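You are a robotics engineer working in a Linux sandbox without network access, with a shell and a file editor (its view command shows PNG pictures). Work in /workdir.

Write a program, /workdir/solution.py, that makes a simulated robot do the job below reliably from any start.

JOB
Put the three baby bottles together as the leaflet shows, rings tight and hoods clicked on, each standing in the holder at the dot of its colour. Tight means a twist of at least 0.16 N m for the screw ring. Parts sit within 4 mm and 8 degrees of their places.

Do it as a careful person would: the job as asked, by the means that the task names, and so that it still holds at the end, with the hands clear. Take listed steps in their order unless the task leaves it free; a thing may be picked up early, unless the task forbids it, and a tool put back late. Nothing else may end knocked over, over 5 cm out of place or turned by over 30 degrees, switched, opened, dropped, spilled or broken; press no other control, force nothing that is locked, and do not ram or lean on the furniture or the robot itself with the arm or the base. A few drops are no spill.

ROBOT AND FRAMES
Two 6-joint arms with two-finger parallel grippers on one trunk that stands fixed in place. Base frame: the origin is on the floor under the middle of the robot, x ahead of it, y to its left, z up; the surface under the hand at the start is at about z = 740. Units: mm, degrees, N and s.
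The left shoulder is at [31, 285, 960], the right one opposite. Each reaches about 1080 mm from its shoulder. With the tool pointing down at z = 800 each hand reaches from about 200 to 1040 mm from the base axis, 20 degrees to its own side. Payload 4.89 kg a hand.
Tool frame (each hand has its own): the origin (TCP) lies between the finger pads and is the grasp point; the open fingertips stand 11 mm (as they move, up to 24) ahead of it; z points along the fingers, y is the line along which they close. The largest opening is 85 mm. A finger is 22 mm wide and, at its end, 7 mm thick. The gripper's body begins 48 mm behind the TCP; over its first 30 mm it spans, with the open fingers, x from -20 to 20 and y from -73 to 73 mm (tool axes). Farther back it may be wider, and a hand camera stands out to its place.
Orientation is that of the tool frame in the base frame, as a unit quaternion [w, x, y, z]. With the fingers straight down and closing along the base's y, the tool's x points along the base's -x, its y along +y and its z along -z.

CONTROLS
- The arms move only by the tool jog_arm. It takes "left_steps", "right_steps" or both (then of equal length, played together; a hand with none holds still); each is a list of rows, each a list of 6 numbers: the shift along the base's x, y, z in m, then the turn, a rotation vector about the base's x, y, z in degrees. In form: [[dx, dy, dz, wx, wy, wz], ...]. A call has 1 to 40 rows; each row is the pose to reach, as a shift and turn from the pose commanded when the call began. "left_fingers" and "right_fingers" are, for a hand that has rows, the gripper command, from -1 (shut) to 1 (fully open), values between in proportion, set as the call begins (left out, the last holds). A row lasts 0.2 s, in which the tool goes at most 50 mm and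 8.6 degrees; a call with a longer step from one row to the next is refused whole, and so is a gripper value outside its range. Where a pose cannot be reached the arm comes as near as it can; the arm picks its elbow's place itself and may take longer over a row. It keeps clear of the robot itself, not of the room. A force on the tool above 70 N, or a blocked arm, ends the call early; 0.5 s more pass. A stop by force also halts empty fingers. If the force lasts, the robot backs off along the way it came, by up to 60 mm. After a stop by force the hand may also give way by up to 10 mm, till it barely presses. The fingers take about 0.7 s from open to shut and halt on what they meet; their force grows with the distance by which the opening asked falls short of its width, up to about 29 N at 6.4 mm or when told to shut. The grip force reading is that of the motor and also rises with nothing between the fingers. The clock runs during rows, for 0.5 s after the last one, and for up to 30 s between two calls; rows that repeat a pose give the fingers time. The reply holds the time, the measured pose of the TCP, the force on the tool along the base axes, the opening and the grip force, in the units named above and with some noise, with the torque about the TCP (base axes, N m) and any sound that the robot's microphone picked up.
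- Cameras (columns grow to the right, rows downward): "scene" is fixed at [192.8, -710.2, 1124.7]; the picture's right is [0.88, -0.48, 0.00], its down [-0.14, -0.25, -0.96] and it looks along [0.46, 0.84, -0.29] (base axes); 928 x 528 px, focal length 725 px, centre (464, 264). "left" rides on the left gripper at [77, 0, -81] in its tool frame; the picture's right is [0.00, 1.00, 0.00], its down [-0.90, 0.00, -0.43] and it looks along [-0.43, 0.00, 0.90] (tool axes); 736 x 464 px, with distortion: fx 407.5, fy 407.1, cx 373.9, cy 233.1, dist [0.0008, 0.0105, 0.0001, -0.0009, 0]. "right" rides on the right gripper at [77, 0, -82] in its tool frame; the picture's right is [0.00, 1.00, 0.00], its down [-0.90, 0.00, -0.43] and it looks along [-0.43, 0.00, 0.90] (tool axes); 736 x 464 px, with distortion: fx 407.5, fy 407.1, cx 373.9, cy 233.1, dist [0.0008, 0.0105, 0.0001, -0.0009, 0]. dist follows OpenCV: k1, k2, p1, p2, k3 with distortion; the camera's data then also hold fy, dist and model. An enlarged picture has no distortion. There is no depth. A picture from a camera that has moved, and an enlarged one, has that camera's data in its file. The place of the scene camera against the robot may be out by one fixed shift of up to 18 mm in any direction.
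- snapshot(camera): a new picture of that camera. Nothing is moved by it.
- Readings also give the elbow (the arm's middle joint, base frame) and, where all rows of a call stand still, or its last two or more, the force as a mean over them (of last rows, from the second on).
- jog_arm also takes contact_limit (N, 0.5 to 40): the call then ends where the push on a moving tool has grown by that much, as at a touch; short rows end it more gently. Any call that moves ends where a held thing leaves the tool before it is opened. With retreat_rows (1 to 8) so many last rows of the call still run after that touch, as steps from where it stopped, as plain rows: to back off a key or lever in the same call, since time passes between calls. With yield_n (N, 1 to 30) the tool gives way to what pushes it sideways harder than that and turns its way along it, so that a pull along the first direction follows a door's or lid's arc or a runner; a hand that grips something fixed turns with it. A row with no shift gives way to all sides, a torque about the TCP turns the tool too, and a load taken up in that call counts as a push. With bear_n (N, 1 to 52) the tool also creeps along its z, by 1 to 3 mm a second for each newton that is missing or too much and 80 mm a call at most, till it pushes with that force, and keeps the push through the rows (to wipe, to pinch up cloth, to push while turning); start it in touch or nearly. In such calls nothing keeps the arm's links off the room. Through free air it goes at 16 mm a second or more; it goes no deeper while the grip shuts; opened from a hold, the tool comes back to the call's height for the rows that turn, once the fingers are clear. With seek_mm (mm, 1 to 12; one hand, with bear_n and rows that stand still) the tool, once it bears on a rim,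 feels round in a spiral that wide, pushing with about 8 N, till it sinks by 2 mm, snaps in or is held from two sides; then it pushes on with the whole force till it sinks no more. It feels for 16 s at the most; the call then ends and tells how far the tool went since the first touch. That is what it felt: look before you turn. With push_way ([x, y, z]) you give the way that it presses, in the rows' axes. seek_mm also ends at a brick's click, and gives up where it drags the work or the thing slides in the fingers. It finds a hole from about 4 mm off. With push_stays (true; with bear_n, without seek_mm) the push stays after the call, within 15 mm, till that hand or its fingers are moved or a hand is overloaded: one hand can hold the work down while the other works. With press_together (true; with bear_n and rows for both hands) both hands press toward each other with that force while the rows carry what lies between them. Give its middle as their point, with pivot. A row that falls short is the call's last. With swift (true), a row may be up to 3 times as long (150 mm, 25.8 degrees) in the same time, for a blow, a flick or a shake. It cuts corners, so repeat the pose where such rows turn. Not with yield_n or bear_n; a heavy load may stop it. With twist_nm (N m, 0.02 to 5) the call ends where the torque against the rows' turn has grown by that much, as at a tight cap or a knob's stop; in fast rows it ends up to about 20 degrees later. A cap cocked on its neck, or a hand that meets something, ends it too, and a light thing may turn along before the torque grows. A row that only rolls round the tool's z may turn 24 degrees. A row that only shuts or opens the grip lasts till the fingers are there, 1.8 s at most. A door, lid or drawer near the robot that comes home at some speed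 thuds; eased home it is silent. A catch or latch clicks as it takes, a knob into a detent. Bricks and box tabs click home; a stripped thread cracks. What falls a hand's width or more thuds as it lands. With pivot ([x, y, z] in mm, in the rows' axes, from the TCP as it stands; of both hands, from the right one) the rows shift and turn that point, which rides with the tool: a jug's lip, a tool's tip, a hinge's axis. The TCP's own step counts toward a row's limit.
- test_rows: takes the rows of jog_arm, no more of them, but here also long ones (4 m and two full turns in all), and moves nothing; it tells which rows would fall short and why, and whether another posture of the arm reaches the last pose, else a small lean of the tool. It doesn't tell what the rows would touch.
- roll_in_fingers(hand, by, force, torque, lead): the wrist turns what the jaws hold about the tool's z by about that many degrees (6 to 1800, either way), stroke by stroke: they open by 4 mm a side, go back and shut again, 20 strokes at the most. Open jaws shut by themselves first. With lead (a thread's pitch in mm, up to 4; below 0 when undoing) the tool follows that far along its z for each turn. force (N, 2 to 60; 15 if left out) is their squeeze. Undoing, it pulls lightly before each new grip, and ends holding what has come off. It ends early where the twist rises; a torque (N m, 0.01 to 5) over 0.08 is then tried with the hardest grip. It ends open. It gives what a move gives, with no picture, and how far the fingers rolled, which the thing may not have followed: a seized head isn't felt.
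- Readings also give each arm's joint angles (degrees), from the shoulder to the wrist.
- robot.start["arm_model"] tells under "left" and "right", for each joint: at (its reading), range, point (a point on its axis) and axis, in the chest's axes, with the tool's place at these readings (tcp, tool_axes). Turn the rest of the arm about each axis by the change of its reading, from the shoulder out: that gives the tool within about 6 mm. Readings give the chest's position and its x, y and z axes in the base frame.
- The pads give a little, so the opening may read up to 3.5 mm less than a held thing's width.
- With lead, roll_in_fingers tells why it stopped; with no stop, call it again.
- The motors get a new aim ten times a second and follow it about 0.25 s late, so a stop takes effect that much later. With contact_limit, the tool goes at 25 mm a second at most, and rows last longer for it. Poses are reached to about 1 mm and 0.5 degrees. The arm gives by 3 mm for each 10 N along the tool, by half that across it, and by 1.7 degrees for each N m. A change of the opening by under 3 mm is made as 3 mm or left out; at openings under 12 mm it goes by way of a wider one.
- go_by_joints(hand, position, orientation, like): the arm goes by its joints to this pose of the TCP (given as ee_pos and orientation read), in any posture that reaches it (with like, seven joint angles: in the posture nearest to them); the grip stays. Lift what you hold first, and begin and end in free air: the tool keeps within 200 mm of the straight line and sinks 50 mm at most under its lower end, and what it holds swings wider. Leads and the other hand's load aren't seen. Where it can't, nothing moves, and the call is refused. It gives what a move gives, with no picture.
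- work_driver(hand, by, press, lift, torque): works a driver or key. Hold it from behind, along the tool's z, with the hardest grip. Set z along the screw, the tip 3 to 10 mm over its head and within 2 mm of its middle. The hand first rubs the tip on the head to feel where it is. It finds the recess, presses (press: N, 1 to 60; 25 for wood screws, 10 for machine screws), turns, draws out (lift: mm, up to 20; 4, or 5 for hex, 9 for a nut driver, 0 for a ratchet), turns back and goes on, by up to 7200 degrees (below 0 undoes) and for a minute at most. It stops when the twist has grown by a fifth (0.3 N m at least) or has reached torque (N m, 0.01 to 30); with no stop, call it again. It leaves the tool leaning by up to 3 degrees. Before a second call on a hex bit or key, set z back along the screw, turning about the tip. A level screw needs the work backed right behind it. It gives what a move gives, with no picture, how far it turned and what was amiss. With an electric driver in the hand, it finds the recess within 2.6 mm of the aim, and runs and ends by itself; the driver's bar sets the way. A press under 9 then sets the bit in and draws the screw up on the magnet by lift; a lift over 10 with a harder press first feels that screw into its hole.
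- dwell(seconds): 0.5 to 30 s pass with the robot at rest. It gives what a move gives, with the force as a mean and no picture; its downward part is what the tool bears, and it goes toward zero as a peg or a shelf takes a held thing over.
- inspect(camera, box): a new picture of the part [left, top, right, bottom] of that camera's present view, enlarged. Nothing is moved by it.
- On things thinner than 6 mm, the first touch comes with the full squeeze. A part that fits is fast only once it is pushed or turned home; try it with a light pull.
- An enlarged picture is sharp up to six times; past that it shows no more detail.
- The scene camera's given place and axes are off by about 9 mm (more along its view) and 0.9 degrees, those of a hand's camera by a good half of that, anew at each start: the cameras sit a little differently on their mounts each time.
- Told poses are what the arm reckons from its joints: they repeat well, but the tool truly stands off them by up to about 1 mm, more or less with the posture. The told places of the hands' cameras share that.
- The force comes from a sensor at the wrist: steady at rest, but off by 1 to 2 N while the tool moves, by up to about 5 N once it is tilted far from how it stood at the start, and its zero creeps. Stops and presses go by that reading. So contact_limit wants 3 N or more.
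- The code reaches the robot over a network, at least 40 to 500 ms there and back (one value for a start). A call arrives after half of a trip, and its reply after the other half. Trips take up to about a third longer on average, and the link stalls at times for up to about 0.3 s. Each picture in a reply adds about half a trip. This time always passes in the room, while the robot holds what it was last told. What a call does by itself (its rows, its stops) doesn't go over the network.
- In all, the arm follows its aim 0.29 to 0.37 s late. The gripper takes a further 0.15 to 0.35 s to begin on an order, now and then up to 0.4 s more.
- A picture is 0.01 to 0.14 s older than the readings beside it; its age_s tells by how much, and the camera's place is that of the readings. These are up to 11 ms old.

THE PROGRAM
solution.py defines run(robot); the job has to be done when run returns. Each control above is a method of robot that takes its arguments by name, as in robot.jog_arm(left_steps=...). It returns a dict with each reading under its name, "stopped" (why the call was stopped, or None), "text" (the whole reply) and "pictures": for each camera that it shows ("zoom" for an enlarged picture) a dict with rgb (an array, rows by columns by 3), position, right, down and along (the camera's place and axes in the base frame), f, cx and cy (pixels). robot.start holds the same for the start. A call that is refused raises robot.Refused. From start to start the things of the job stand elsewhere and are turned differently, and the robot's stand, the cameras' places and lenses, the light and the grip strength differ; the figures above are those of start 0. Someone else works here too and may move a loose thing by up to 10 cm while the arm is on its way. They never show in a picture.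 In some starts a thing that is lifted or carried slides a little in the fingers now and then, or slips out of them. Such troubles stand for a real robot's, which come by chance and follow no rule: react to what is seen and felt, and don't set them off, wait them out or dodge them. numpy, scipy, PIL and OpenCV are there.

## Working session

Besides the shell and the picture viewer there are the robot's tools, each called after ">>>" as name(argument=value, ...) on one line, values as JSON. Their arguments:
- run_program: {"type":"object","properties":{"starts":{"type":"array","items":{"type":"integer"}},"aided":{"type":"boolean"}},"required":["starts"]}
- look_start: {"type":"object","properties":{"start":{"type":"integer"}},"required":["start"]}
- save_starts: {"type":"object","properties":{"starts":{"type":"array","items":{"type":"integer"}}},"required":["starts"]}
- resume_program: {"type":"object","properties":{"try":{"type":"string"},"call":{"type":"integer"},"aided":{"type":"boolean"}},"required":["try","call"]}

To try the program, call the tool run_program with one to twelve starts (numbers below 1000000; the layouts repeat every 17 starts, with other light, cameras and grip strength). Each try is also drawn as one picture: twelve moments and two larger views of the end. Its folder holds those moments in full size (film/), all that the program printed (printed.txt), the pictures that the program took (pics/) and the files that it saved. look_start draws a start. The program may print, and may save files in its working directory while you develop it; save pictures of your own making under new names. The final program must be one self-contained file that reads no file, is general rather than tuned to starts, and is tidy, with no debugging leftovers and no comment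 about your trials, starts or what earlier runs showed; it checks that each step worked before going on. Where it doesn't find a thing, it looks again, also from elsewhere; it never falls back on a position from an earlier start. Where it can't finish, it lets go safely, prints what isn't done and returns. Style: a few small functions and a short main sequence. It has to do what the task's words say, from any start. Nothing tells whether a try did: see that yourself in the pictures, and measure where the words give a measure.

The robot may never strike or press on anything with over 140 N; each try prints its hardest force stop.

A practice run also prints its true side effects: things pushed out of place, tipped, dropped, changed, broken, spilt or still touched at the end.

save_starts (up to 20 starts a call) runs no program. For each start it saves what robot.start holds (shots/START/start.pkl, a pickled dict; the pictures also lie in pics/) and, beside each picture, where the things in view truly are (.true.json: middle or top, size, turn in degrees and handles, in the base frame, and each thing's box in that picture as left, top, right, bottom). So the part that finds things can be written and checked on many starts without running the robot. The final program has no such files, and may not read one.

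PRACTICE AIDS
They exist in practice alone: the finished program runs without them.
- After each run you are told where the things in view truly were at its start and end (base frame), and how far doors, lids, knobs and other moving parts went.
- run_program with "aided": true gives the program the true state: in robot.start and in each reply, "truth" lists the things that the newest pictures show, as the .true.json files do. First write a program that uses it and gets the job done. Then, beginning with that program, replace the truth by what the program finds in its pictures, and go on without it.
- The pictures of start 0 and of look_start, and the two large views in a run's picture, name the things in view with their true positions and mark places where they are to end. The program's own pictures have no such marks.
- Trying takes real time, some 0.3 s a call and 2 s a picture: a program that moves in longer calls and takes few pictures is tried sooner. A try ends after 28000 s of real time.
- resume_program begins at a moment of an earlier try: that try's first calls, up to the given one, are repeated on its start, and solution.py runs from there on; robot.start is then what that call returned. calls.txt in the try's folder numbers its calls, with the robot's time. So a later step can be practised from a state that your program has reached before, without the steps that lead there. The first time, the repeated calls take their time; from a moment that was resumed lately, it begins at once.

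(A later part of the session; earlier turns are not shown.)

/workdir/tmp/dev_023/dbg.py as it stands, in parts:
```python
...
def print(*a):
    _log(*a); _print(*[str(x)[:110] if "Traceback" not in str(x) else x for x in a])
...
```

>>> run_program(starts=[152,169,170,171,173,174,175,177,179,181,182,183], aided=true)

```text
start 152: the program ran to its end; ended at 1666 s after 976 calls; force stops 0; side effects: none; picture: runs/024_start152/film.png
truly, at the start (base frame, mm): bottle holder middle [626.0, 90.0, 767.0], turned -90.0 degrees; baby bottle middle [773.0, -86.0, 805.0], turned 60.0 degrees; vent insert middle [491.0, 357.0, 760.0], turned -101.0 degrees; bottle teat middle [523.0, 93.0, 768.0], turned -12.0 degrees; baby bottle middle [893.0, 442.0, 766.0], turned -99.0 degrees; vent insert middle [475.0, 278.0, 750.0], turned 107.0 degrees; bottle teat middle [526.0, -19.0, 768.0], turned 45.0 degrees; baby bottle middle [795.0, -201.0, 805.0], turned -70.0 degrees; vent insert middle [543.0, 153.0, 760.0], turned 14.0 degrees; bottle teat middle [520.0, -247.0, 768.0], turned 136.0 degrees; screw ring middle [645.0, 290.0, 759.0], turned -90.0 degrees; bottle hood middle [660.0, -86.0, 772.0], turned -65.0 degrees; screw ring middle [612.0, -222.0, 759.0], turned -22.0 degrees; bottle hood middle [786.0, 318.0, 772.0], turned 51.0 degrees; screw ring middle [671.0, 419.0, 759.0], turned 103.0 degrees; bottle hood middle [722.0, 215.0, 772.0], turned 100.0 degrees
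truly, at the end (base frame, mm): bottle holder middle [629.0, 84.0, 767.0], turned -89.0 degrees; baby bottle middle [637.0, 170.0, 811.0], turned 43.0 degrees; baby bottle middle [638.0, 83.0, 811.0], turned -76.0 degrees; baby bottle middle [639.0, -3.0, 811.0], turned -74.0 degrees; screw ring middle [637.0, 170.0, 865.0], turned 98.0 degrees; bottle hood middle [637.0, 170.0, 888.0], turned -126.0 degrees; screw ring middle [638.0, 83.0, 865.0], turned 165.0 degrees; bottle hood middle [638.0, 83.0, 888.0], turned 47.0 degrees; screw ring middle [639.0, -3.0, 865.0], turned -87.0 degrees; bottle hood middle [639.0, -3.0, 888.0], turned 113.0 degrees; cross handle middle [515.0, 695.0, 748.0], turned -70.0 degrees; enamel tray middle [515.0, -705.0, 754.0], turned -90.0 degrees; valve shroud middle [600.0, 685.0, 757.0], turned -90.0 degrees
The pink bottle, at its bottle: the pink bottle would not go onto its seat; looking again.
The pink bottle, at its teat: the fingers missed the teat; looking again.
All three bottles are put together.

start 169: the program ran to its end; ended at 1484 s after 835 calls; force stops 0; side effects: none; picture: runs/024_start169/film.png
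truly, at the start (base frame, mm): bottle holder middle [626.0, 90.0, 767.0], turned -90.0 degrees; baby bottle middle [773.0, -86.0, 805.0], turned 60.0 degrees; vent insert middle [491.0, 357.0, 760.0], turned -101.0 degrees; bottle teat middle [523.0, 93.0, 768.0], turned -12.0 degrees; baby bottle middle [893.0, 442.0, 766.0], turned -99.0 degrees; vent insert middle [475.0, 278.0, 750.0], turned 107.0 degrees; bottle teat middle [526.0, -19.0, 768.0], turned 45.0 degrees; baby bottle middle [795.0, -201.0, 805.0], turned -70.0 degrees; vent insert middle [543.0, 153.0, 760.0], turned 14.0 degrees; bottle teat middle [520.0, -247.0, 768.0], turned 136.0 degrees; screw ring middle [645.0, 290.0, 759.0], turned -90.0 degrees; bottle hood middle [660.0, -86.0, 772.0], turned -65.0 degrees; screw ring middle [612.0, -222.0, 759.0], turned -22.0 degrees; bottle hood middle [786.0, 318.0, 772.0], turned 51.0 degrees; screw ring middle [671.0, 419.0, 759.0], turned 103.0 degrees; bottle hood middle [722.0, 215.0, 772.0], turned 100.0 degrees
truly, at the end (base frame, mm): bottle holder middle [627.0, 84.0, 767.0], turned -90.0 degrees; baby bottle middle [636.0, 171.0, 811.0], turned 44.0 degrees; baby bottle middle [637.0, 83.0, 811.0], turned -151.0 degrees; baby bottle middle [637.0, -2.0, 811.0], turned -76.0 degrees; screw ring middle [636.0, 171.0, 865.0], turned 89.0 degrees; bottle hood middle [636.0, 171.0, 888.0], turned -134.0 degrees; screw ring middle [637.0, 83.0, 865.0], turned 170.0 degrees; bottle hood middle [637.0, 83.0, 888.0], turned 45.0 degrees; screw ring middle [637.0, -2.0, 865.0], turned -88.0 degrees; bottle hood middle [637.0, -2.0, 888.0], turned 104.0 degrees; enamel tray middle [515.0, -705.0, 754.0], turned -90.0 degrees; valve shroud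 middle [600.0, 685.0, 757.0], turned -90.0 degrees
The teal bottle, at its ring: the fingers missed the teal ring; looking again.
All three bottles are put together.

start 170: the program ran to its end; ended at 1933 s after 876 calls; force stops 0; side effects: none; picture: runs/024_start170/film.png
truly, at the start (base frame, mm): bottle holder middle [626.0, 90.0, 767.0], turned -90.0 degrees; baby bottle middle [770.0, -86.0, 805.0], turned -132.0 degrees; vent insert middle [756.0, 453.0, 750.0], turned -101.0 degrees; bottle teat middle [479.0, -213.0, 764.0], turned 156.0 degrees; baby bottle middle [902.0, 424.0, 766.0], turned -90.0 degrees; vent insert middle [477.0, 364.0, 755.0], turned -49.0 degrees; bottle teat middle [524.0, -3.0, 768.0], turned -111.0 degrees; baby bottle middle [783.0, -192.0, 805.0], turned -153.0 degrees; vent insert middle [523.0, 183.0, 760.0], turned 25.0 degrees; bottle teat middle [710.0, -273.0, 764.0], turned -101.0 degrees; screw ring middle [672.0, 305.0, 759.0], turned -52.0 degrees; bottle hood middle [663.0, -91.0, 772.0], turned 25.0 degrees; screw ring middle [595.0, -195.0, 759.0], turned 28.0 degrees; bottle hood middle [745.0, 290.0, 772.0], turned -90.0 degrees; screw ring middle [652.0, 394.0, 759.0], turned -104.0 degrees; bottle hood middle [755.0, 170.0, 772.0], turned 81.0 degrees
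truly, at the end (base frame, mm): bottle holder middle [626.0, 96.0, 767.0], turned -90.0 degrees; baby bottle middle [636.0, 183.0, 811.0], turned -147.0 degrees; baby bottle middle [635.0, 96.0, 811.0], turned -100.0 degrees; baby bottle middle [636.0, 9.0, 811.0], turned -167.0 degrees; screw ring middle [636.0, 183.0, 865.0], turned 136.0 degrees; bottle hood middle [636.0, 183.0, 888.0], turned -38.0 degrees; screw ring middle [635.0, 96.0, 865.0], turned -159.0 degrees; bottle hood middle [635.0, 96.0, 888.0], turned -92.0 degrees; screw ring middle [636.0, 9.0, 865.0], turned 68.0 degrees; bottle hood middle [636.0, 9.0, 888.0], turned 130.0 degrees; enamel tray middle [515.0, -705.0, 754.0], turned -90.0 degrees
All three bottles are put together.

start 171: the program ran to its end; ended at 1798 s after 944 calls; force stops 0; side effects: none; picture: runs/024_start171/film.png
truly, at the start (base frame, mm): bottle holder middle [619.0, 35.0, 767.0], turned -89.0 degrees; baby bottle middle [782.0, -92.0, 805.0], turned -80.0 degrees; vent insert middle [530.0, 132.0, 760.0], turned 101.0 degrees; bottle teat middle [487.0, -110.0, 768.0], turned -88.0 degrees; baby bottle middle [763.0, 346.0, 805.0], turned -69.0 degrees; vent insert middle [549.0, 369.0, 760.0], turned -73.0 degrees; bottle teat middle [504.0, 19.0, 768.0], turned 55.0 degrees; baby bottle middle [895.0, -225.0, 765.0], turned 93.0 degrees; vent insert middle [529.0, -55.0, 760.0], turned 82.0 degrees; bottle teat middle [477.0, -251.0, 764.0], turned 71.0 degrees; screw ring middle [626.0, 256.0, 759.0], turned 84.0 degrees; bottle hood middle [622.0, -152.0, 772.0], turned -69.0 degrees; screw ring middle [673.0, -319.0, 758.0], turned -86.0 degrees; bottle hood middle [766.0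, 220.0, 772.0], turned 26.0 degrees; screw ring middle [633.0, 364.0, 759.0], turned 41.0 degrees; bottle hood middle [769.0, 93.0, 772.0], turned -8.0 degrees
truly, at the end (base frame, mm): bottle holder middle [620.0, 33.0, 767.0], turned -89.0 degrees; baby bottle middle [628.0, 119.0, 811.0], turned -95.0 degrees; baby bottle middle [629.0, 32.0, 811.0], turned -72.0 degrees; baby bottle middle [630.0, -55.0, 811.0], turned 91.0 degrees; screw ring middle [628.0, 119.0, 865.0], turned -89.0 degrees; bottle hood middle [628.0, 119.0, 888.0], turned -102.0 degrees; screw ring middle [629.0, 32.0, 865.0], turned -172.0 degrees; bottle hood middle [629.0, 32.0, 888.0], turned 27.0 degrees; screw ring middle [630.0, -55.0, 865.0], turned -150.0 degrees; bottle hood middle [630.0, -55.0, 888.0], turned 11.0 degrees; enamel tray middle [515.0, -755.0, 754.0], turned -90.0 degrees
The pink bottle, at its bottle: the right arm was stopped in row 6 (right hand): the held thing left the tool;
The yellow bottle, at its teat: the left arm was stopped in row 4 (left hand): the held thing left the tool; t
All three bottles are put together.

start 173: the program ran to its end; ended at 1709 s after 891 calls; force stops 0; side effects: none; picture: runs/024_start173/film.png
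truly, at the start (base frame, mm): bottle holder middle [728.0, 109.0, 767.0], turned 13.0 degrees; baby bottle middle [835.0, -62.0, 805.0], turned 4.0 degrees; vent insert middle [585.0, 312.0, 760.0], turned 119.0 degrees; bottle teat middle [641.0, -9.0, 768.0], turned 60.0 degrees; baby bottle middle [953.0, 471.0, 766.0], turned 99.0 degrees; vent insert middle [549.0, 169.0, 760.0], turned 132.0 degrees; bottle teat middle [649.0, -80.0, 768.0], turned 172.0 degrees; baby bottle middle [836.0, -171.0, 805.0], turned -62.0 degrees; vent insert middle [778.0, 441.0, 760.0], turned 45.0 degrees; bottle teat middle [564.0, -21.0, 768.0], turned 164.0 degrees; screw ring middle [676.0, 295.0, 759.0], turned -3.0 degrees; bottle hood middle [729.0, -84.0, 772.0], turned -114.0 degrees; screw ring middle [679.0, -202.0, 759.0], turned -166.0 degrees; bottle hood middle [828.0, 325.0, 772.0], turned 39.0 degrees; screw ring middle [672.0, 451.0, 759.0], turned -159.0 degrees; bottle hood middle [775.0, 230.0, 772.0], turned 92.0 degrees
truly, at the end (base frame, mm): bottle holder middle [729.0, 110.0, 767.0], turned 13.0 degrees; baby bottle middle [643.0, 100.0, 811.0], turned 88.0 degrees; bottle teat middle [642.0, 100.0, 886.0], turned 133.0 degrees; baby bottle middle [727.0, 120.0, 811.0], turned 140.0 degrees; vent insert middle [642.0, 100.0, 862.0], turned -110.0 degrees; baby bottle middle [810.0, 139.0, 811.0], turned 54.0 degrees; screw ring middle [642.0, 337.0, 759.0], turned -15.0 degrees; bottle hood middle [729.0, -84.0, 772.0], turned -114.0 degrees; screw ring middle [727.0, 120.0, 865.0], turned 109.0 degrees; bottle hood middle [727.0, 120.0, 888.0], turned 148.0 degrees; screw ring middle [810.0, 139.0, 865.0], turned 114.0 degrees; bottle hood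 middle [810.0, 139.0, 888.0], turned -152.0 degrees; enamel tray middle [565.0, -655.0, 754.0], turned -90.0 degrees; cross handle middle [565.0, 745.0, 748.0], turned -70.0 degrees
The teal bottle, at its bottle: the right arm was stopped in row 2 (right hand): the held thing left the tool;
The teal bottle, at its ring: the teal ring found nothing to rest on; looking again.
The teal bottle, at its ring: no free way for the left arm; looking again.
The teal bottle, at its ring: the teal ring found nothing to rest on; looking again.
The yellow bottle, at its ring: no free way for the left arm; looking again.
Not done: ring (teal), hood (teal)

start 174: the program ran to its end; ended at 1934 s after 874 calls; force stops 0; side effects: none; picture: runs/024_start174/film.png
truly, at the start (base frame, mm): bottle holder middle [718.0, 74.0, 767.0], turned 2.0 degrees; baby bottle middle [823.0, -44.0, 805.0], turned -135.0 degrees; vent insert middle [702.0, 504.0, 750.0], turned -150.0 degrees; bottle teat middle [584.0, -130.0, 768.0], turned 125.0 degrees; baby bottle middle [814.0, 457.0, 805.0], turned 108.0 degrees; vent insert middle [590.0, 502.0, 755.0], turned 69.0 degrees; bottle teat middle [550.0, -202.0, 768.0], turned -171.0 degrees; baby bottle middle [818.0, -196.0, 805.0], turned -40.0 degrees; vent insert middle [592.0, 208.0, 760.0], turned -3.0 degrees; bottle teat middle [726.0, -136.0, 768.0], turned -77.0 degrees; screw ring middle [736.0, 325.0, 759.0], turned 151.0 degrees; bottle hood middle [695.0, -60.0, 772.0], turned -90.0 degrees; screw ring middle [688.0, -223.0, 756.0], turned 79.0 degrees; bottle hood middle [824.0, 322.0, 772.0], turned 148.0 degrees; screw ring middle [695.0, 430.0, 759.0], turned -90.0 degrees; bottle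 hood middle [827.0, 205.0, 772.0], turned 178.0 degrees
truly, at the end (base frame, mm): bottle holder middle [721.0, 74.0, 767.0], turned 2.0 degrees; baby bottle middle [637.0, 80.0, 811.0], turned -60.0 degrees; baby bottle middle [722.0, 84.0, 811.0], turned -176.0 degrees; baby bottle middle [808.0, 86.0, 811.0], turned 79.0 degrees; screw ring middle [637.0, 80.0, 865.0], turned 68.0 degrees; bottle hood middle [637.0, 80.0, 888.0], turned -13.0 degrees; screw ring middle [722.0, 84.0, 865.0], turned -64.0 degrees; bottle hood middle [722.0, 84.0, 888.0], turned -120.0 degrees; screw ring middle [808.0, 86.0, 865.0], turned 169.0 degrees; bottle hood middle [808.0, 86.0, 888.0], turned -90.0 degrees; enamel tray middle [565.0, -655.0, 754.0], turned -90.0 degrees
The teal bottle, at its teat: the fingers missed the teat; looking again.
All three bottles are put together.

start 175: the program ran to its end; ended at 2000 s after 1005 calls; force stops 0; side effects: none; picture: runs/024_start175/film.png
truly, at the start (base frame, mm): bottle holder middle [676.0, 140.0, 767.0], turned -90.0 degrees; baby bottle middle [784.0, -38.0, 805.0], turned 14.0 degrees; vent insert middle [561.0, 239.0, 760.0], turned 162.0 degrees; bottle teat middle [597.0, 1.0, 768.0], turned -86.0 degrees; baby bottle middle [944.0, 378.0, 766.0], turned 92.0 degrees; vent insert middle [528.0, 455.0, 755.0], turned 11.0 degrees; bottle teat middle [616.0, -150.0, 768.0], turned -128.0 degrees; baby bottle middle [772.0, -182.0, 805.0], turned 87.0 degrees; vent insert middle [563.0, 326.0, 760.0], turned -177.0 degrees; bottle teat middle [568.0, -221.0, 764.0], turned -7.0 degrees; screw ring middle [687.0, 350.0, 759.0], turned -169.0 degrees; bottle hood middle [695.0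, -60.0, 772.0], turned -90.0 degrees; screw ring middle [660.0, -217.0, 757.0], turned 6.0 degrees; bottle hood middle [805.0, 369.0, 772.0], turned -91.0 degrees; screw ring middle [676.0, 482.0, 759.0], turned -9.0 degrees; bottle hood middle [835.0, 230.0, 772.0], turned -123.0 degrees
truly, at the end (base frame, mm): bottle holder middle [676.0, 143.0, 767.0], turned -90.0 degrees; baby bottle middle [686.0, 229.0, 811.0], turned 43.0 degrees; baby bottle middle [685.0, 143.0, 811.0], turned -106.0 degrees; baby bottle middle [684.0, 57.0, 811.0], turned 72.0 degrees; screw ring middle [686.0, 229.0, 865.0], turned 18.0 degrees; bottle hood middle [686.0, 229.0, 888.0], turned -62.0 degrees; screw ring middle [685.0, 143.0, 865.0], turned -62.0 degrees; bottle hood middle [685.0, 143.0, 888.0], turned -91.0 degrees; screw ring middle [684.0, 57.0, 865.0], turned 162.0 degrees; bottle hood middle [684.0, 57.0, 888.0], turned -125.0 degrees; enamel tray middle [565.0, -655.0, 754.0], turned -90.0 degrees
The yellow bottle, at its bottle: the left arm fell short of a pose; looking again.
The yellow bottle, at its vent: the fingers missed the vent; looking again.
All three bottles are put together.

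start 177: the program ran to its end; ended at 1605 s after 833 calls; force stops 0; side effects: none; picture: runs/024_start177/film.png
truly, at the start (base frame, mm): bottle holder middle [673.0, 140.0, 767.0], turned -91.0 degrees; baby bottle middle [776.0, -42.0, 805.0], turned -115.0 degrees; vent insert middle [593.0, 478.0, 760.0], turned -39.0 degrees; bottle teat middle [585.0, -4.0, 768.0], turned -29.0 degrees; baby bottle middle [787.0, 468.0, 805.0], turned -120.0 degrees; vent insert middle [528.0, 313.0, 750.0], turned -16.0 degrees; bottle teat middle [578.0, 104.0, 768.0], turned 33.0 degrees; baby bottle middle [952.0, -148.0, 766.0], turned -105.0 degrees; vent insert middle [587.0, 396.0, 760.0], turned -62.0 degrees; bottle teat middle [535.0, -85.0, 768.0], turned 180.0 degrees; screw ring middle [697.0, 340.0, 759.0], turned -91.0 degrees; bottle hood middle [699.0, -65.0, 772.0], turned 99.0 degrees; screw ring middle [711.0, -194.0, 759.0], turned 1.0 degrees; bottle hood middle [827.0, 297.0, 772.0], turned -177.0 degrees; screw ring middle [695.0, 472.0, 759.0], turned 23.0 degrees; bottle hood middle [825.0, 173.0, 772.0], turned -138.0 degrees
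truly, at the end (base frame, mm): bottle holder middle [673.0, 146.0, 767.0], turned -91.0 degrees; baby bottle middle [685.0, 232.0, 811.0], turned -87.0 degrees; baby bottle middle [683.0, 146.0, 811.0], turned -137.0 degrees; baby bottle middle [681.0, 60.0, 811.0], turned -76.0 degrees; screw ring middle [685.0, 232.0, 865.0], turned 95.0 degrees; bottle hood middle [685.0, 232.0, 888.0], turned 131.0 degrees; screw ring middle [683.0, 146.0, 865.0], turned 175.0 degrees; bottle hood middle [683.0, 146.0, 888.0], turned -177.0 degrees; screw ring middle [681.0, 60.0, 865.0], turned -158.0 degrees; bottle hood middle [681.0, 60.0, 888.0], turned -125.0 degrees; enamel tray middle [565.0, -655.0, 754.0], turned -90.0 degrees
The yellow bottle, at its vent: the fingers missed the vent; looking again.
All three bottles are put together.

start 179: the program ran to its end; ended at 1571 s after 876 calls; force stops 0; side effects: none; picture: runs/024_start179/film.png
truly, at the start (base frame, mm): bottle holder middle [623.0, 147.0, 767.0], turned -91.0 degrees; baby bottle middle [738.0, 4.0, 805.0], turned -34.0 degrees; vent insert middle [574.0, 497.0, 760.0], turned -18.0 degrees; bottle teat middle [498.0, 152.0, 768.0], turned -41.0 degrees; baby bottle middle [761.0, 456.0, 805.0], turned 163.0 degrees; vent insert middle [478.0, 440.0, 754.0], turned -165.0 degrees; bottle teat middle [602.0, -114.0, 768.0], turned 49.0 degrees; baby bottle middle [773.0, -137.0, 805.0], turned -26.0 degrees; vent insert middle [467.0, 298.0, 755.0], turned -83.0 degrees; bottle teat middle [726.0, -218.0, 763.0], turned -168.0 degrees; screw ring middle [639.0, 366.0, 759.0], turned 12.0 degrees; bottle hood middle [660.0, -23.0, 772.0], turned 91.0 degrees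; screw ring middle [610.0, -199.0, 759.0], turned -39.0 degrees; bottle hood middle [745.0, 346.0, 772.0], turned -91.0 degrees; screw ring middle [648.0, 483.0, 759.0], turned -126.0 degrees; bottle hood middle [780.0, 247.0, 772.0], turned -128.0 degrees
truly, at the end (base frame, mm): bottle holder middle [624.0, 147.0, 767.0], turned -91.0 degrees; baby bottle middle [635.0, 233.0, 811.0], turned -20.0 degrees; baby bottle middle [633.0, 146.0, 811.0], turned 146.0 degrees; baby bottle middle [632.0, 60.0, 811.0], turned -44.0 degrees; screw ring middle [635.0, 233.0, 865.0], turned -177.0 degrees; bottle hood middle [635.0, 233.0, 888.0], turned 28.0 degrees; screw ring middle [633.0, 146.0, 865.0], turned 133.0 degrees; bottle hood middle [633.0, 146.0, 888.0], turned -91.0 degrees; screw ring middle [632.0, 60.0, 865.0], turned 44.0 degrees; bottle hood middle [632.0, 60.0, 888.0], turned -132.0 degrees; enamel tray middle [515.0, -655.0, 754.0], turned -90.0 degrees
The pink bottle, at its teat: the fingers missed the teat; looking again.
All three bottles are put together.

start 181: the program ran to its end; ended at 1795 s after 852 calls; force stops 0; side effects: none; picture: runs/024_start181/film.png
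truly, at the start (base frame, mm): bottle holder middle [714.0, 71.0, 767.0], turned -174.0 degrees; baby bottle middle [772.0, -64.0, 805.0], turned -64.0 degrees; vent insert middle [568.0, 191.0, 760.0], turned -69.0 degrees; bottle teat middle [864.0, -185.0, 763.0], turned 142.0 degrees; baby bottle middle [831.0, 430.0, 805.0], turned -93.0 degrees; vent insert middle [528.0, 394.0, 755.0], turned -65.0 degrees; bottle teat middle [541.0, 60.0, 768.0], turned 175.0 degrees; baby bottle middle [740.0, -205.0, 805.0], turned 64.0 degrees; vent insert middle [670.0, 230.0, 760.0], turned -65.0 degrees; bottle teat middle [565.0, -152.0, 768.0], turned 101.0 degrees; screw ring middle [695.0, 300.0, 759.0], turned -91.0 degrees; bottle hood middle [675.0, -39.0, 772.0], turned -56.0 degrees; screw ring middle [659.0, -217.0, 757.0], turned 74.0 degrees; bottle hood middle [795.0, 340.0, 772.0], turned -90.0 degrees; screw ring middle [716.0, 443.0, 759.0], turned -22.0 degrees; bottle hood middle [840.0, 262.0, 772.0], turned -104.0 degrees
truly, at the end (base frame, mm): bottle holder middle [717.0, 71.0, 767.0], turned -174.0 degrees; baby bottle middle [804.0, 71.0, 811.0], turned -119.0 degrees; baby bottle middle [719.0, 62.0, 811.0], turned 168.0 degrees; baby bottle middle [634.0, 52.0, 811.0], turned -20.0 degrees; screw ring middle [804.0, 71.0, 865.0], turned 13.0 degrees; bottle hood middle [804.0, 71.0, 888.0], turned -108.0 degrees; screw ring middle [719.0, 62.0, 865.0], turned -167.0 degrees; bottle hood middle [719.0, 62.0, 888.0], turned -173.0 degrees; screw ring middle [634.0, 52.0, 865.0], turned 64.0 degrees; bottle hood middle [634.0, 52.0, 888.0], turned 171.0 degrees; enamel tray middle [565.0, -655.0, 754.0], turned -90.0 degrees
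All three bottles are put together.

start 182: the program ran to its end; ended at 1679 s after 885 calls; force stops 0; side effects: none; picture: runs/024_start182/film.png
truly, at the start (base frame, mm): bottle holder middle [675.0, 138.0, 767.0], turned -88.0 degrees; baby bottle middle [830.0, -30.0, 805.0], turned -58.0 degrees; vent insert middle [530.0, 492.0, 755.0], turned -46.0 degrees; bottle teat middle [564.0, -21.0, 768.0], turned -29.0 degrees; baby bottle middle [761.0, 431.0, 805.0], turned -135.0 degrees; vent insert middle [521.0, 244.0, 750.0], turned 78.0 degrees; bottle teat middle [688.0, -108.0, 768.0], turned 49.0 degrees; baby bottle middle [839.0, -293.0, 765.0], turned -178.0 degrees; vent insert middle [549.0, 167.0, 760.0], turned 84.0 degrees; bottle teat middle [562.0, -147.0, 768.0], turned 157.0 degrees; screw ring middle [688.0, 338.0, 759.0], turned -88.0 degrees; bottle hood middle [702.0, -39.0, 772.0], turned 79.0 degrees; screw ring middle [690.0, -216.0, 758.0], turned -52.0 degrees; bottle hood middle [818.0, 354.0, 772.0], turned 99.0 degrees; screw ring middle [681.0, 472.0, 759.0], turned 93.0 degrees; bottle hood middle [821.0, 212.0, 772.0], turned 164.0 degrees
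truly, at the end (base frame, mm): bottle holder middle [676.0, 138.0, 767.0], turned -88.0 degrees; baby bottle middle [683.0, 224.0, 811.0], turned -37.0 degrees; baby bottle middle [686.0, 139.0, 811.0], turned -149.0 degrees; baby bottle middle [688.0, 52.0, 811.0], turned -127.0 degrees; screw ring middle [683.0, 224.0, 865.0], turned 100.0 degrees; bottle hood middle [683.0, 224.0, 888.0], turned 18.0 degrees; screw ring middle [686.0, 139.0, 865.0], turned -135.0 degrees; bottle hood middle [686.0, 139.0, 888.0], turned 107.0 degrees; screw ring middle [688.0, 52.0, 865.0], turned -96.0 degrees; bottle hood middle [688.0, 52.0, 888.0], turned 166.0 degrees; enamel tray middle [565.0, -655.0, 754.0], turned -90.0 degrees
The teal bottle, at its bottle: the right arm was stopped in row 8 (right hand): the held thing left the tool;
All three bottles are put together.

start 183: the program ran to its end; ended at 1705 s after 842 calls; force stops 0; side effects: none; picture: runs/024_start183/film.png
truly, at the start (base frame, mm): bottle holder middle [726.0, 132.0, 767.0], turned -90.0 degrees; baby bottle middle [853.0, 39.0, 805.0], turned -55.0 degrees; vent insert middle [618.0, 239.0, 760.0], turned -75.0 degrees; bottle teat middle [571.0, 13.0, 763.0], turned 89.0 degrees; baby bottle middle [923.0, 571.0, 765.0], turned 161.0 degrees; vent insert middle [614.0, 436.0, 760.0], turned 39.0 degrees; bottle teat middle [623.0, 79.0, 768.0], turned 180.0 degrees; baby bottle middle [880.0, -120.0, 805.0], turned 134.0 degrees; vent insert middle [632.0, 163.0, 760.0], turned 51.0 degrees; bottle teat middle [591.0, -130.0, 768.0], turned 11.0 degrees; screw ring middle [746.0, 331.0, 759.0], turned -90.0 degrees; bottle hood middle [723.0, -73.0,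 772.0], turned -122.0 degrees; screw ring middle [724.0, -166.0, 759.0], turned 19.0 degrees; bottle hood middle [813.0, 341.0, 772.0], turned 0.0 degrees; screw ring middle [768.0, 469.0, 759.0], turned -98.0 degrees; bottle hood middle [871.0, 255.0, 772.0], turned 83.0 degrees
truly, at the end (base frame, mm): bottle holder middle [727.0, 130.0, 767.0], turned -90.0 degrees; baby bottle middle [736.0, 216.0, 811.0], turned -43.0 degrees; baby bottle middle [736.0, 130.0, 811.0], turned 59.0 degrees; baby bottle middle [737.0, 43.0, 811.0], turned 119.0 degrees; screw ring middle [736.0, 216.0, 865.0], turned 94.0 degrees; bottle hood middle [736.0, 216.0, 888.0], turned -92.0 degrees; screw ring middle [736.0, 130.0, 865.0], turned -126.0 degrees; bottle hood middle [736.0, 130.0, 888.0], turned 0.0 degrees; screw ring middle [737.0, 43.0, 865.0], turned 76.0 degrees; bottle hood middle [737.0, 43.0, 888.0], turned 77.0 degrees; enamel tray middle [615.0, -655.0, 754.0], turned -90.0 degrees
All three bottles are put together.
```

```bash
cd /workdir; cp -r dev tmp/dev_024; awk '/do_step +ring teal/{f=1} f' runs/024_start173/log.txt | grep -v "^ *[0-9]* *[0-9.]*      <" | head -90 | cut -c1-210
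```

```text
 486  924.2  do_step  ring teal
 486  924.2   examine  <teal ring [675.4 295.1 751.2] t2 s1.00 [err [-0.3  0.3  1.2] true tilt 0]>
 493  938.8      study <teal ring [675.  295.5 751.3] t0 s0.97 [err [-1.   0.5  1.3] true tilt 0]> snug 0.71
 493  938.8   = examine <teal ring [675.  295.5 750. ] t0 s0.97 [err [-1.   0.5  0. ] true tilt 0]> 
 493  938.8   take  <teal ring [675.  295.5 750. ] t0 s0.97 [err [-1.   0.5  0. ] true tilt 0]> <left h6 lean0 op68 m9 tilt0>
 496  946.0      seen <teal ring [676.1 295.8 750. ] t0 s0.99 [err [0.1 0.8 0. ] true tilt 0]> snug 0.75 shift [1.  0.3 0. ] 
 499  952.5      approach left [676.1 295.8 773.3] short None off [ 0.5 -0.1 -0.2] F [0.4 0.1 0.1]
 500  954.5      fingers left 0 -> 50.0 40.0 F [0.4 0.  0.3]
 502  958.0   = take left 
 506  964.8       H[724.8 119.3 756. ] -256.71 dots 3
 506  964.8     seen <teat [640.4  99.  868. ] t0 s0.96 [err [-0.6  0.   0. ] true tilt 0]> snug 0.41 shift [-0.7 -0.4  0. ] 
 506  964.8   lower_rigid left <teal ring [640.4  99.  861. ] t0 s0.00 [err [  -0.6    0.  -102. ] true tilt 0]>
 508  971.2      approach left [640.3  99.5 884.3] short None off [ 0.  -0.1 -4. ] F [-0.1  0.2 -0.2]
 508  971.2    !! lower_rigid the teal ring found nothing to rest on
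 508  971.2   !! do_step the teal ring found nothing to rest on
 508  971.2  The teal bottle, at its ring: the teal ring found nothing to rest on; looking again.
 508  971.2  clear_hands 
 508  971.2   put_away  left
 525  997.9    put_down left <left h6 lean0 op68 m9 tilt0> <teal ring [663.1 237.1 750. ] t0 s0.00 [err [  -8.9 -213.9    0. ] true tilt 0]>
 525  997.9     !! put_down no free way for the left arm
 525  997.9    put_down left <left h6 lean0 op68 m9 tilt0> <teal ring [603.4 216.3 750. ] t0 s0.00 [err [ -68.6 -234.7    0. ] true tilt 0]>
 525  997.9     !! put_down no free way for the left arm
 525  997.9    put_down left <left h6 lean0 op68 m9 tilt0> <teal ring [622.6 276.6 750. ] t0 s0.00 [err [ -49.4 -174.4    0. ] true tilt 0]>
 525  997.9     !! put_down no free way for the left arm
 525  997.9    put_down left <left h6 lean0 op68 m9 tilt0> <teal ring [682.3 297.4 750. ] t0 s0.00 [err [  10.3 -153.6    0. ] true tilt 0]>
 525  997.9     !! put_down no free way for the left arm
 525  997.9    put_down left <left h6 lean0 op68 m9 tilt0> <teal ring [586.8 -43.9 750. ] t0 s0.00 [err [-92.2 158.1   0. ] true tilt 0]>
 525  997.9     !! put_down no free way for the left arm
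 525  997.9    put_down left <left h6 lean0 op68 m9 tilt0> <teal ring [582.1 316.  750. ] t0 s0.00 [err [ -89.9 -135.     0. ] true tilt 0]>
 525  997.9     !! put_down no free way for the left arm
 525  997.9    put_down left <left h6 lean0 op68 m9 tilt0> <teal ring [641.8 336.8 750. ] t0 s0.00 [err [ -30.2 -114.2    0. ] true tilt 0]>
 529 1015.8       * stopped in row 17 (left hand): the force on the tool changed by as much as was asked; the commanded pose now l [] [642.9 336.7 771.6] F [ 0.  -0.3  0.7]
 529 1015.8       approach left [642.3 336.9 773.3] short -1.70 off [ 0.6 -0.2 -1.7] F [ 0.  -0.3  0.7]
 532 1020.1    = put_down <teal ring [641.8 336.8 750. ] t0 s0.00 [err [-0.2 -0.2  0. ] true tilt 0]> 
 532 1020.1   !! clear_hands no free way for the left arm
 532 1020.1  The teal bottle, at its ring: no free way for the left arm; looking again.
 532 1020.1  clear_hands 
 537 1031.7  survey 
 564 1065.1   check_bottle  teal True
 564 1065.1   check_bottle  yellow True
 564 1065.1   check_bottle  pink True
 564 1065.1  H[726.2 120.1 756. ] -256.80 [[728.0, 110.0, 767.0]] leaflet [889. 202. 740.]
 564 1065.1  built {'teal': ['bottle', 'vent', 'teat'], 'yellow': ['bottle', 'vent', 'teat'], 'pink': ['bottle', 'vent', 'teat']}
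 564 1065.1  do_step  ring teal
 564 1065.1   examine  <teal ring [641.6 336.6 751. ] t2 s1.00 [err [-0.1 -0.2  1. ] true tilt 0]>
 570 1078.1      study <teal ring [641.5 337.2 751.1] t0 s0.97 [err [-0.5  0.2  1.1] true tilt 0]> snug 0.72
 570 1078.1   = examine <teal ring [641.5 337.2 750. ] t0 s0.97 [err [-0.5  0.2  0. ] true tilt 0]> 
 570 1078.1   take  <teal ring [641.5 337.2 750. ] t0 s0.97 [err [-0.5  0.2  0. ] true tilt 0]> <left h6 lean0 op68 m9 tilt0>
 573 1085.3      seen <teal ring [642.3 337.4 750. ] t0 s0.99 [err [0.3 0.4 0. ] true tilt 0]> snug 0.73 shift [0.9 0.2 0. ] 
 576 1091.8      approach left [642.3 337.4 773.3] short None off [ 0.7 -0.3  0. ] F [-0.1 -0.4  0.4]
 577 1094.0      fingers left 0 -> 48.2 40.4 F [-0.1 -0.6  0.3]
 579 1097.6   = take left 
 583 1104.6       H[725.  119.6 756. ] -256.72 dots 3
 583 1104.6     seen <teat [640.5  99.1 868. ] t0 s0.94 [err [-0.5  0.1  0. ] true tilt 0]> snug 0.39 shift [-0.8 -0.7  0. ] 
 583 1104.6   lower_rigid left <teal ring [640.5  99.1 861. ] t0 s0.00 [err [  -2.5   -0.9 -102. ] true tilt 0]>
 585 1111.2      approach left [640.3  99.8 884.4] short None off [ 0.2  0.1 -4.5] F [-0.7 -0.4  0.1]
 585 1111.2    !! lower_rigid the teal ring found nothing to rest on
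 585 1111.2   !! do_step the teal ring found nothing to rest on
 585 1111.2  The teal bottle, at its ring: the teal ring found nothing to rest on; looking again.
 585 1111.2  clear_hands 
 585 1111.2   put_away  left
 602 1137.8    put_down left <left h6 lean0 op68 m9 tilt0> <teal ring [663.1 237.1 750. ] t0 s0.00 [err [  -8.9 -213.9    0. ] true tilt 0]>
 602 1137.8     !! put_down no free way for the left arm
 602 1137.8    put_down left <left h6 lean0 op68 m9 tilt0> <teal ring [603.4 216.3 750. ] t0 s0.00 [err [ -68.6 -234.7    0. ] true tilt 0]>
 602 1137.8     !! put_down no free way for the left arm
 602 1137.8    put_down left <left h6 lean0 op68 m9 tilt0> <teal ring [622.6 276.6 750. ] t0 s0.00 [err [ -49.4 -174.4    0. ] true tilt 0]>
 602 1137.8     !! put_down no free way for the left arm
 602 1137.8    put_down left <left h6 lean0 op68 m9 tilt0> <teal ring [682.3 297.4 750. ] t0 s0.00 [err [  10.3 -153.6    0. ] true tilt 0]>
 602 1137.8     !! put_down no free way for the left arm
 602 1137.8    put_down left <left h6 lean0 op68 m9 tilt0> <teal ring [586.8 -43.9 750. ] t0 s0.00 [err [-92.2 158.1   0. ] true tilt 0]>
 602 1137.8     !! put_down no free way for the left arm
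 602 1137.8    put_down left <left h6 lean0 op68 m9 tilt0> <teal ring [582.1 316.  750. ] t0 s0.00 [err [ -89.9 -135.     0. ] true tilt 0]>
 602 1137.8     !! put_down no free way for the left arm
 602 1137.8    put_down left <left h6 lean0 op68 m9 tilt0> <teal ring [641.8 336.8 750. ] t0 s0.00 [err [ -30.2 -114.2    0. ] true tilt 0]>
 606 1157.1       * stopped in row 17 (left hand): the force on the tool changed by as much as was asked; the commanded pose now l [] [642.4 337.  771.4] F [-0.3 -0.6  0.5]
 606 1157.1       approach left [642.5 336.8 773.4] short -2.00 off [-0.1  0.2 -2. ] F [-0.3 -0.6  0.5]
 609 1161.6    = put_down <teal ring [641.8 336.8 750. ] t0 s0.00 [err [-0.2 -0.2  0. ] true tilt 0]> 
 609 1161.6   !! clear_hands no free way for the left arm
 609 1161.6  The yellow bottle, at its ring: no free way for the left arm; looking again.
 609 1161.6  clear_hands 
 614 1173.0  survey 
 641 1206.8   check_bottle  teal True
 641 1206.8   check_bottle  yellow True
 641 1206.8   check_bottle  pink True
 641 1206.8  H[726.  120.1 756. ] -256.78 [[728.0, 110.0, 767.0]] leaflet [889. 202. 740.]
 641 1206.8  built {'teal': ['bottle', 'vent', 'teat'], 'yellow': ['bottle', 'vent', 'teat'], 'pink': ['bottle', 'vent', 'teat']}
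 641 1206.8  do_step  ring yellow
 641 1206.8   examine  <yellow ring [ 679.4 -200.1  750.5] t6 s0.90 [err [0.5 0.9 0.5] true tilt 0]>
 649 1223.0      study <yellow ring [ 679.2 -200.4  750.7] t1 s0.96 [err [0.1 1.4 0.7] true tilt 0]> snug 0.71
 649 1223.0   = examine <yellow ring [ 679.1 -200.6  750. ] t0 s0.96 [err [0.1 1.4 0. ] true tilt 0]> 
```

```bash
cd /workdir; grep -n -B14 "fell short of a pose; look" runs/024_start175/log.txt | cut -c1-260; echo; grep -n -B32 "would not go onto its seat; look" runs/024_start152/log.txt | grep -v "\*" | cut -c1-200
```

```text
87- 197  354.5   = put_down <yellow bottle [727.1 556.1 765.7] t90 s0.00 [err [0.  0.  0.7] true tilt 90]> 
88- 197  354.5   examine  <yellow bottle [727.1 556.1 765.7] t90 s0.00 [err [0.  0.  0.7] true tilt 90]>
89- 205  368.5      study <yellow bottle [726.9 557.1 765.5] t90 s0.98 [err [-0.2  0.9  0.6] true tilt 90]> snug 0.58
90- 205  368.5   = examine <yellow bottle [726.9 557.1 765.5] t90 s0.98 [err [-0.2  0.9  0.6] true tilt 90]> 
91- 205  368.5   plan_move  <yellow bottle [726.9 557.1 765.5] t90 s0.98 [err [-0.2  0.9  0.6] true tilt 90]> 
92- 205  368.5   = plan_move (<left h38 lean65 op70 m-5 tilt29> <left h38 lean65 op70 m-11 tilt65> <yellow bottle [806. 115. 750.] t0 s0.00 [err [ 121. -111.   -6.] true tilt 0]>) 
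93- 205  368.5   take  <yellow bottle [726.9 557.1 765.5] t90 s0.98 [err [-0.2  0.9  0.6] true tilt 90]> <left h38 lean65 op70 m-5 tilt29>
94- 209  382.4      seen <yellow bottle [727.3 556.7 765.5] t90 s0.92 [err [0.2 0.6 0.6] true tilt 90]> snug 0.65 shift [ 0.4 -0.3  0. ] 
95- 212  391.1      approach left [758.2 584.7 773.2] short None off [0.5 0.1 0.1] F [-0.5 -1.5  1. ]
96- 213  393.5      fingers left 0 -> 51.9 25.5 F [-0.5 -1.4  0.8]
97- 215  397.3   = take left 
98- 215  397.3   put_down left <left h38 lean65 op70 m-11 tilt65> <yellow bottle [806. 115. 750.] t0 s0.00 [err [ 121. -111.   -6.] true tilt 0]>
99- 220  410.1    !! put_down the left arm fell short of a pose
100- 220  410.1   !! do_step the left arm fell short of a pose
101: 220  410.1  The yellow bottle, at its bottle: the left arm fell short of a pose; looking again.

118- 259  431.6      approach right [638.3   3.2 839.2] short 25.10 off [ 0.1 -0.1 25.1] F [-0.3 -0.1 -1. ]
120- 262  435.3      approach right [637.4   5.2 839.2] short 24.00 off [ 0.  -0.4 24. ] F [-0.3 -0.6 -1.6]
122- 265  438.8      approach right [636.9   2.2 839.2] short 25.40 off [ 0.1 -0.3 25.4] F [ 0.1 -0.1 -1.4]
124- 268  442.4      approach right [638.4   3.8 839.2] short 25.50 off [ 0.2  0.8 25.5] F [-0.2 -0.3 -0.5]
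126- 271  445.9      approach right [636.3   4.3 839.2] short 25.00 off [-0.2 -0.2 25. ] F [ 0.4 -0.5 -0.1]
128- 274  449.5      approach right [638.3   2.1 839.2] short 23.50 off [-0.2 -0.3 23.5] F [-0.5  0.1 -1.7]
130- 277  453.1      approach right [638.5   1.5 839.2] short 23.70 off [ 1.   0.  23.7] F [-0.2  0.1 -1.2]
132- 280  456.6      approach right [638.9   3.6 839.2] short 25.00 off [ 0.1  0.  25. ] F [ 0.2 -1.  -2.3]
134- 283  460.2      approach right [636.8   1.5 839.2] short 23.40 off [-0.8  0.4 23.4] F [-0.3 -0.3 -2.2]
136- 286  463.7      approach right [638.9   1.9 839.2] short 24.40 off [ 0.3  0.1 24.4] F [-0.4 -0.8 -1.9]
138- 289  467.3      approach right [636.9   4.8 839.2] short 24.00 off [-0.3  0.3 24. ] F [ 0.2 -1.1 -1.6]
140- 292  470.9      approach right [637.5  -0.8 839.2] short 23.90 off [ 0.4  0.3 23.9] F [-0.4  0.1 -1.3]
142- 295  474.5      approach right [640.8   3.7 839.2] short 24.10 off [ 0.5 -0.4 24.1] F [-0.3 -0.9 -2.1]
144- 298  478.1      approach right [635.3   2.7 839.2] short 24.30 off [-0.1  0.5 24.3] F [ 0.1 -1.2 -2. ]
146- 301  481.7      approach right [640.   -0.3 839.2] short 24.10 off [-0.2  0.3 24.1] F [ 0.4  0.3 -1.2]
147- 302  482.7    !! lower_rigid the pink bottle would not go onto its seat
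148- 302  482.7   !! do_step the pink bottle would not go onto its seat
149: 302  482.7  The pink bottle, at its bottle: the pink bottle would not go onto its seat; looking again.
```

```bash
cd /workdir; cat > tmp/depth.py <<'E'
import re,glob,collections,numpy as np
D=collections.defaultdict(list)
for f in sorted(glob.glob('/workdir/runs/02[1-9]_start*/log.txt')):
    cur=None
    for l in open(f):
        m=re.search(r'  (lower_rigid|lower_soft) \w+ <(?:\w+ )?(bottle|vent|teat|ring|hood) ',l)
        if m and '!!' not in l and '= ' not in l: cur=m.group(2); n=0; continue
        m=re.search(r'approach \w+ \[.*?\] short (\S+) off \[(.*?)\]',l)
        if cur and m:
            n+=1
            if cur in('bottle','vent','ring') and n==1: D[cur].append((float(m.group(1)) if m.group(1)!='None' else -9, f.split('/')[3]))
        if 'do_step' in l or 'seen' in l: cur=None
for k,v in D.items():
    a=np.array([x for x,_ in v]); print(k,len(a),np.histogram(a,[-10,-5,-4,-3.5,-3,-2.5,-2,-1.5,-1,0,1,2,4,7,10,15,20,30,60])[0],[x for x in v if x[0]<-3.4 or x[0]>4])
E
python3 tmp/depth.py; sed -n 105,118p runs/024_start152/log.txt | cut -c1-200; awk 'NR>149 && NR<185' runs/024_start152/log.txt | grep -v "^ *[0-9]* *[0-9.]*      <" | cut -c1-200
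```

```text
bottle 117 [ 0  0  0  0  0  0  0  0 18 46  0  0  3  0  1  0 45  4] [(24.3, '021_start103'), (24.7, '021_start103'), (24.2, '021_start103'), (26.2, '021_start104'), (24.5, '021_start104'), (24.8, '021_start104'), (24.7, '021_start112'), (23.7, '021_start112'), (24.5, '021_start116'), (23.8, '021_start116'), (35.2, '021_start117'), (23.8, '021_start124'), (24.9, '021_start125'), (4.3, '021_start126'), (24.3, '021_start126'), (24.0, '021_start128'), (25.01, '021_start128'), (25.1, '021_start132'), (24.8, '022_start136'), (23.7, '022_start137'), (24.0, '022_start137'), (24.2, '022_start139'), (23.2, '022_start139'), (24.0, '022_start140'), (24.2, '022_start140'), (4.6, '022_start141'), (24.3, '022_start141'), (25.5, '022_start141'), (24.7, '022_start146'), (23.9, '022_start147'), (24.61, '022_start147'), (23.4, '022_start147'), (23.9, '023_start141'), (6.7, '023_start141'), (24.3, '023_start153'), (25.3, '023_start157'), (24.2, '023_start164'), (25.0, '023_start166'), (24.8, '024_start152'), (24.5, '024_start152'), (31.0, '024_start169'), (14.1, '024_start169'), (24.2, '024_start170'), (24.5, '024_start170'), (24.8, '024_start171'), (25.2, '024_start173'), (23.9, '024_start175'), (24.4, '024_start175'), (24.9, '024_start179'), (24.0, '024_start179'), (36.8, '024_start181'), (33.6, '024_start181'), (24.0, '024_start183')]
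vent 114 [  0   0   0   0   0   0   0   0   0   0   0   2 110   2   0   0   0   0] [(4.9, '021_start103'), (6.2, '021_start103'), (5.1, '021_start103'), (5.8, '021_start104'), (5.4, '021_start104'), (5.6, '021_start104'), (4.9, '021_start112'), (5.0, '021_start112'), (5.1, '021_start112'), (6.3, '021_start116'), (6.1, '021_start116'), (5.3, '021_start116'), (4.8, '021_start117'), (5.9, '021_start117'), (5.2, '021_start117'), (5.0, '021_start124'), (5.6, '021_start124'), (5.3, '021_start124'), (4.5, '021_start125'), (5.3, '021_start125'), (5.2, '021_start125'), (5.9, '021_start126'), (4.9, '021_start126'), (5.6, '021_start126'), (4.6, '021_start127'), (5.2, '021_start127'), (5.7, '021_start127'), (5.3, '021_start128'), (5.7, '021_start128'), (5.6, '021_start128'), (5.2, '021_start131'), (5.6, '021_start131'), (5.1, '021_start131'), (5.5, '021_start132'), (5.8, '021_start132'), (5.2, '021_start132'), (5.1, '022_start136'), (5.2, '022_start136'), (5.1, '022_start136'), (6.2, '022_start137'), (5.4, '022_start137'), (4.5, '022_start137'), (5.4, '022_start139'), (5.7, '022_start139'), (5.7, '022_start140'), (6.5, '022_start140'), (6.3, '022_start140'), (5.1, '022_start141'), (6.5, '022_start141'), (6.9, '022_start141'), (5.9, '022_start141'), (5.0, '022_start146'), (6.0, '022_start146'), (5.3, '022_start146'), (5.3, '022_start147'), (5.8, '022_start147'), (5.0, '022_start147'), (5.1, '022_start152'), (5.3, '022_start152'), (5.8, '023_start141'), (5.5, '023_start141'), (5.4, '023_start153'), (4.8, '023_start153'), (5.7, '023_start156'), (5.4, '023_start156'), (4.9, '023_start156'), (5.6, '023_start157'), (5.8, '023_start157'), (5.6, '023_start161'), (5.0, '023_start161'), (5.0, '023_start161'), (6.7, '023_start164'), (6.4, '023_start164'), (6.7, '023_start164'), (5.6, '023_start166'),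 (5.9, '023_start166'), (6.0, '023_start166'), (4.9, '024_start152'), (4.4, '024_start152'), (4.7, '024_start152'), (4.6, '024_start169'), (4.6, '024_start169'), (5.6, '024_start170'), (6.0, '024_start170'), (5.5, '024_start170'), (5.9, '024_start171'), (4.6, '024_start171'), (6.0, '024_start171'), (4.6, '024_start173'), (5.9, '024_start173'), (5.5, '024_start173'), (6.1, '024_start174'), (5.6, '024_start174'), (5.7, '024_start174'), (4.5, '024_start175'), (4.2, '024_start175'), (5.4, '024_start175'), (5.7, '024_start177'), (4.5, '024_start177'), (4.8, '024_start177'), (4.3, '024_start179'), (4.2, '024_start179'), (4.3, '024_start179'), (6.0, '024_start181'), (5.5, '024_start181'), (6.6, '024_start181'), (7.1, '024_start182'), (5.8, '024_start182'), (5.9, '024_start182'), (6.0, '024_start183'), (7.3, '024_start183'), (6.4, '024_start183')]
ring 115 [ 3  0  0  0  0  0  1  2 74  2  1  5  4 23  0  0  0  0] [(9.0, '021_start104'), (9.2, '021_start104'), (8.4, '021_start116'), (5.8, '021_start132'), (9.3, '022_start136'), (8.9, '022_start136'), (9.0, '022_start139'), (8.6, '022_start139'), (9.5, '022_start140'), (9.7, '022_start140'), (9.6, '022_start140'), (9.4, '022_start140'), (-9, '022_start141'), (7.9, '022_start146'), (9.7, '022_start147'), (9.0, '022_start147'), (9.3, '023_start141'), (9.6, '023_start141'), (5.8, '023_start164'), (8.2, '023_start166'), (5.5, '024_start171'), (-9, '024_start173'), (-9, '024_start173'), (9.5, '024_start173'), (9.6, '024_start174'), (8.8, '024_start181'), (9.3, '024_start181'), (9.3, '024_start181'), (8.3, '024_start183')]
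 241  410.1      * stopped in row 4 (right hand): the force on the tool changed by as much as was asked; the commanded pose now l [] [637.4   3.6 863.2] F [-0.1 -0.3 -1.9]
 241  410.1      approach right [637.7   3.6 839.2] short 24.00 off [-0.3 -0.  24. ] F [-0.1 -0.3 -1.9]
 244  413.6      * stopped in row 4 (right hand): the force on the tool changed by as much as was asked; the commanded pose now l [] [639.    3.7 863.6] F [ 0.   0.  -2.1]
 244  413.6      approach right [639.3   3.6 839.2] short 24.40 off [-0.3  0.1 24.4] F [ 0.   0.  -2.1]
 247  417.4      * stopped in row 4 (right hand): the force on the tool changed by as much as was asked; the commanded pose now l [] [636.3   4.3 863.4] F [-0.2 -0.6 -2.1]
 247  417.4      approach right [636.5   4.7 839.2] short 24.20 off [-0.2 -0.4 24.2] F [-0.2 -0.6 -2.1]
 250  421.0      * stopped in row 4 (right hand): the force on the tool changed by as much as was asked; the commanded pose now l [] [638.1   3.5 864.1] F [ 0.4  0.3 -1.6]
 250  421.0      approach right [637.8   2.9 839.2] short 24.90 off [ 0.3  0.6 24.9] F [ 0.4  0.3 -1.6]
 253  424.6      * stopped in row 5 (right hand): the force on the tool changed by as much as was asked; the commanded pose now l [] [638.3   4.4 863.4] F [ 0.2 -1.2 -2.2]
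 253  424.6      approach right [638.7   4.9 839.2] short 24.20 off [-0.4 -0.5 24.2] F [ 0.2 -1.2 -2.2]
 256  428.2      * stopped in row 4 (right hand): the force on the tool changed by as much as was asked; the commanded pose now l [] [636.5   3.5 863.3] F [-0.1  0.2 -1.5]
 256  428.2      approach right [636.1   3.4 839.2] short 24.10 off [ 0.4  0.1 24.1] F [-0.1  0.2 -1.5]
 259  431.6      * stopped in row 4 (right hand): the force on the tool changed by as much as was asked; the commanded pose now l [] [638.4   3.1 864.3] F [-0.3 -0.1 -1. ]
 259  431.6      approach right [638.3   3.2 839.2] short 25.10 off [ 0.1 -0.1 25.1] F [-0.3 -0.1 -1. ]
 302  482.7  clear_hands 
 302  482.7   put_away  right
 321  510.7    put_down right <right h74 lean0 op66 m12 tilt0> <pink bottle [ 656. -357.  740.] t0 s0.00 [err [ 234.   92. -221.] true tilt 7]>
 325  520.9       * stopped in row 10 (right hand): the force on the tool changed by as much as was asked; the commanded pose now  [] [ 657.4 -356.8  841.5] F [ 0.4 -0.5  0.6]
 325  520.9       approach right [ 656.6 -356.9  823.2] short 18.30 off [ 0.8  0.1 18.3] F [ 0.4 -0.5  0.6]
 328  525.1    = put_down <pink bottle [ 656. -357.  740.] t0 s0.00 [err [-0.  0.  0.] true tilt 0]> 
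 330  528.6  survey 
 359  561.2   check_bottle  teal True
 359  561.2   check_bottle  yellow True
 359  561.2   check_bottle  pink ()
 359  561.2  H[639.5  86.  756. ] 0.61 [[628.0, 86.0, 767.0]] leaflet [837.  91. 740.]
 359  561.2  built {'teal': ['bottle'], 'yellow': ['bottle'], 'pink': []}
 359  561.2  do_step  bottle pink
 359  561.2   examine  <pink bottle [ 656.7 -357.4  741.6] t1 s0.93 [err [0.8 0.3 1.6] true tilt 0]>
 367  581.2      study <pink bottle [ 656.9 -357.2  741.3] t0 s0.98 [err [ 0.8 -0.1  1.3] true tilt 0]> snug 0.64
 367  581.2   = examine <pink bottle [ 656.8 -357.1  740. ] t0 s0.98 [err [ 0.8 -0.1  0. ] true tilt 0]> 
 367  581.2   take  <pink bottle [ 656.8 -357.1  740. ] t0 s0.98 [err [ 0.8 -0.1  0. ] true tilt 0]> <right h74 lean0 op66 m12 tilt0>
 370  584.7      seen <pink bottle [ 657.3 -357.3  740. ] t0 s0.95 [err [ 1.3 -0.3  0. ] true tilt 0]> snug 0.55 shift [ 0.6 -0.2  0. ] 
 373  592.2      approach right [ 657.3 -357.3  823.5] short None off [ 0.3 -0.2  0. ] F [-0.2 -0.5  0. ]
 374  594.2      fingers right 0 -> 47.7 37.5 F [-0.4 -0.3  0.1]
 376  597.6   = take right 
 381  606.3       H[638.7  85.8 756. ] 0.53 dots 3
```

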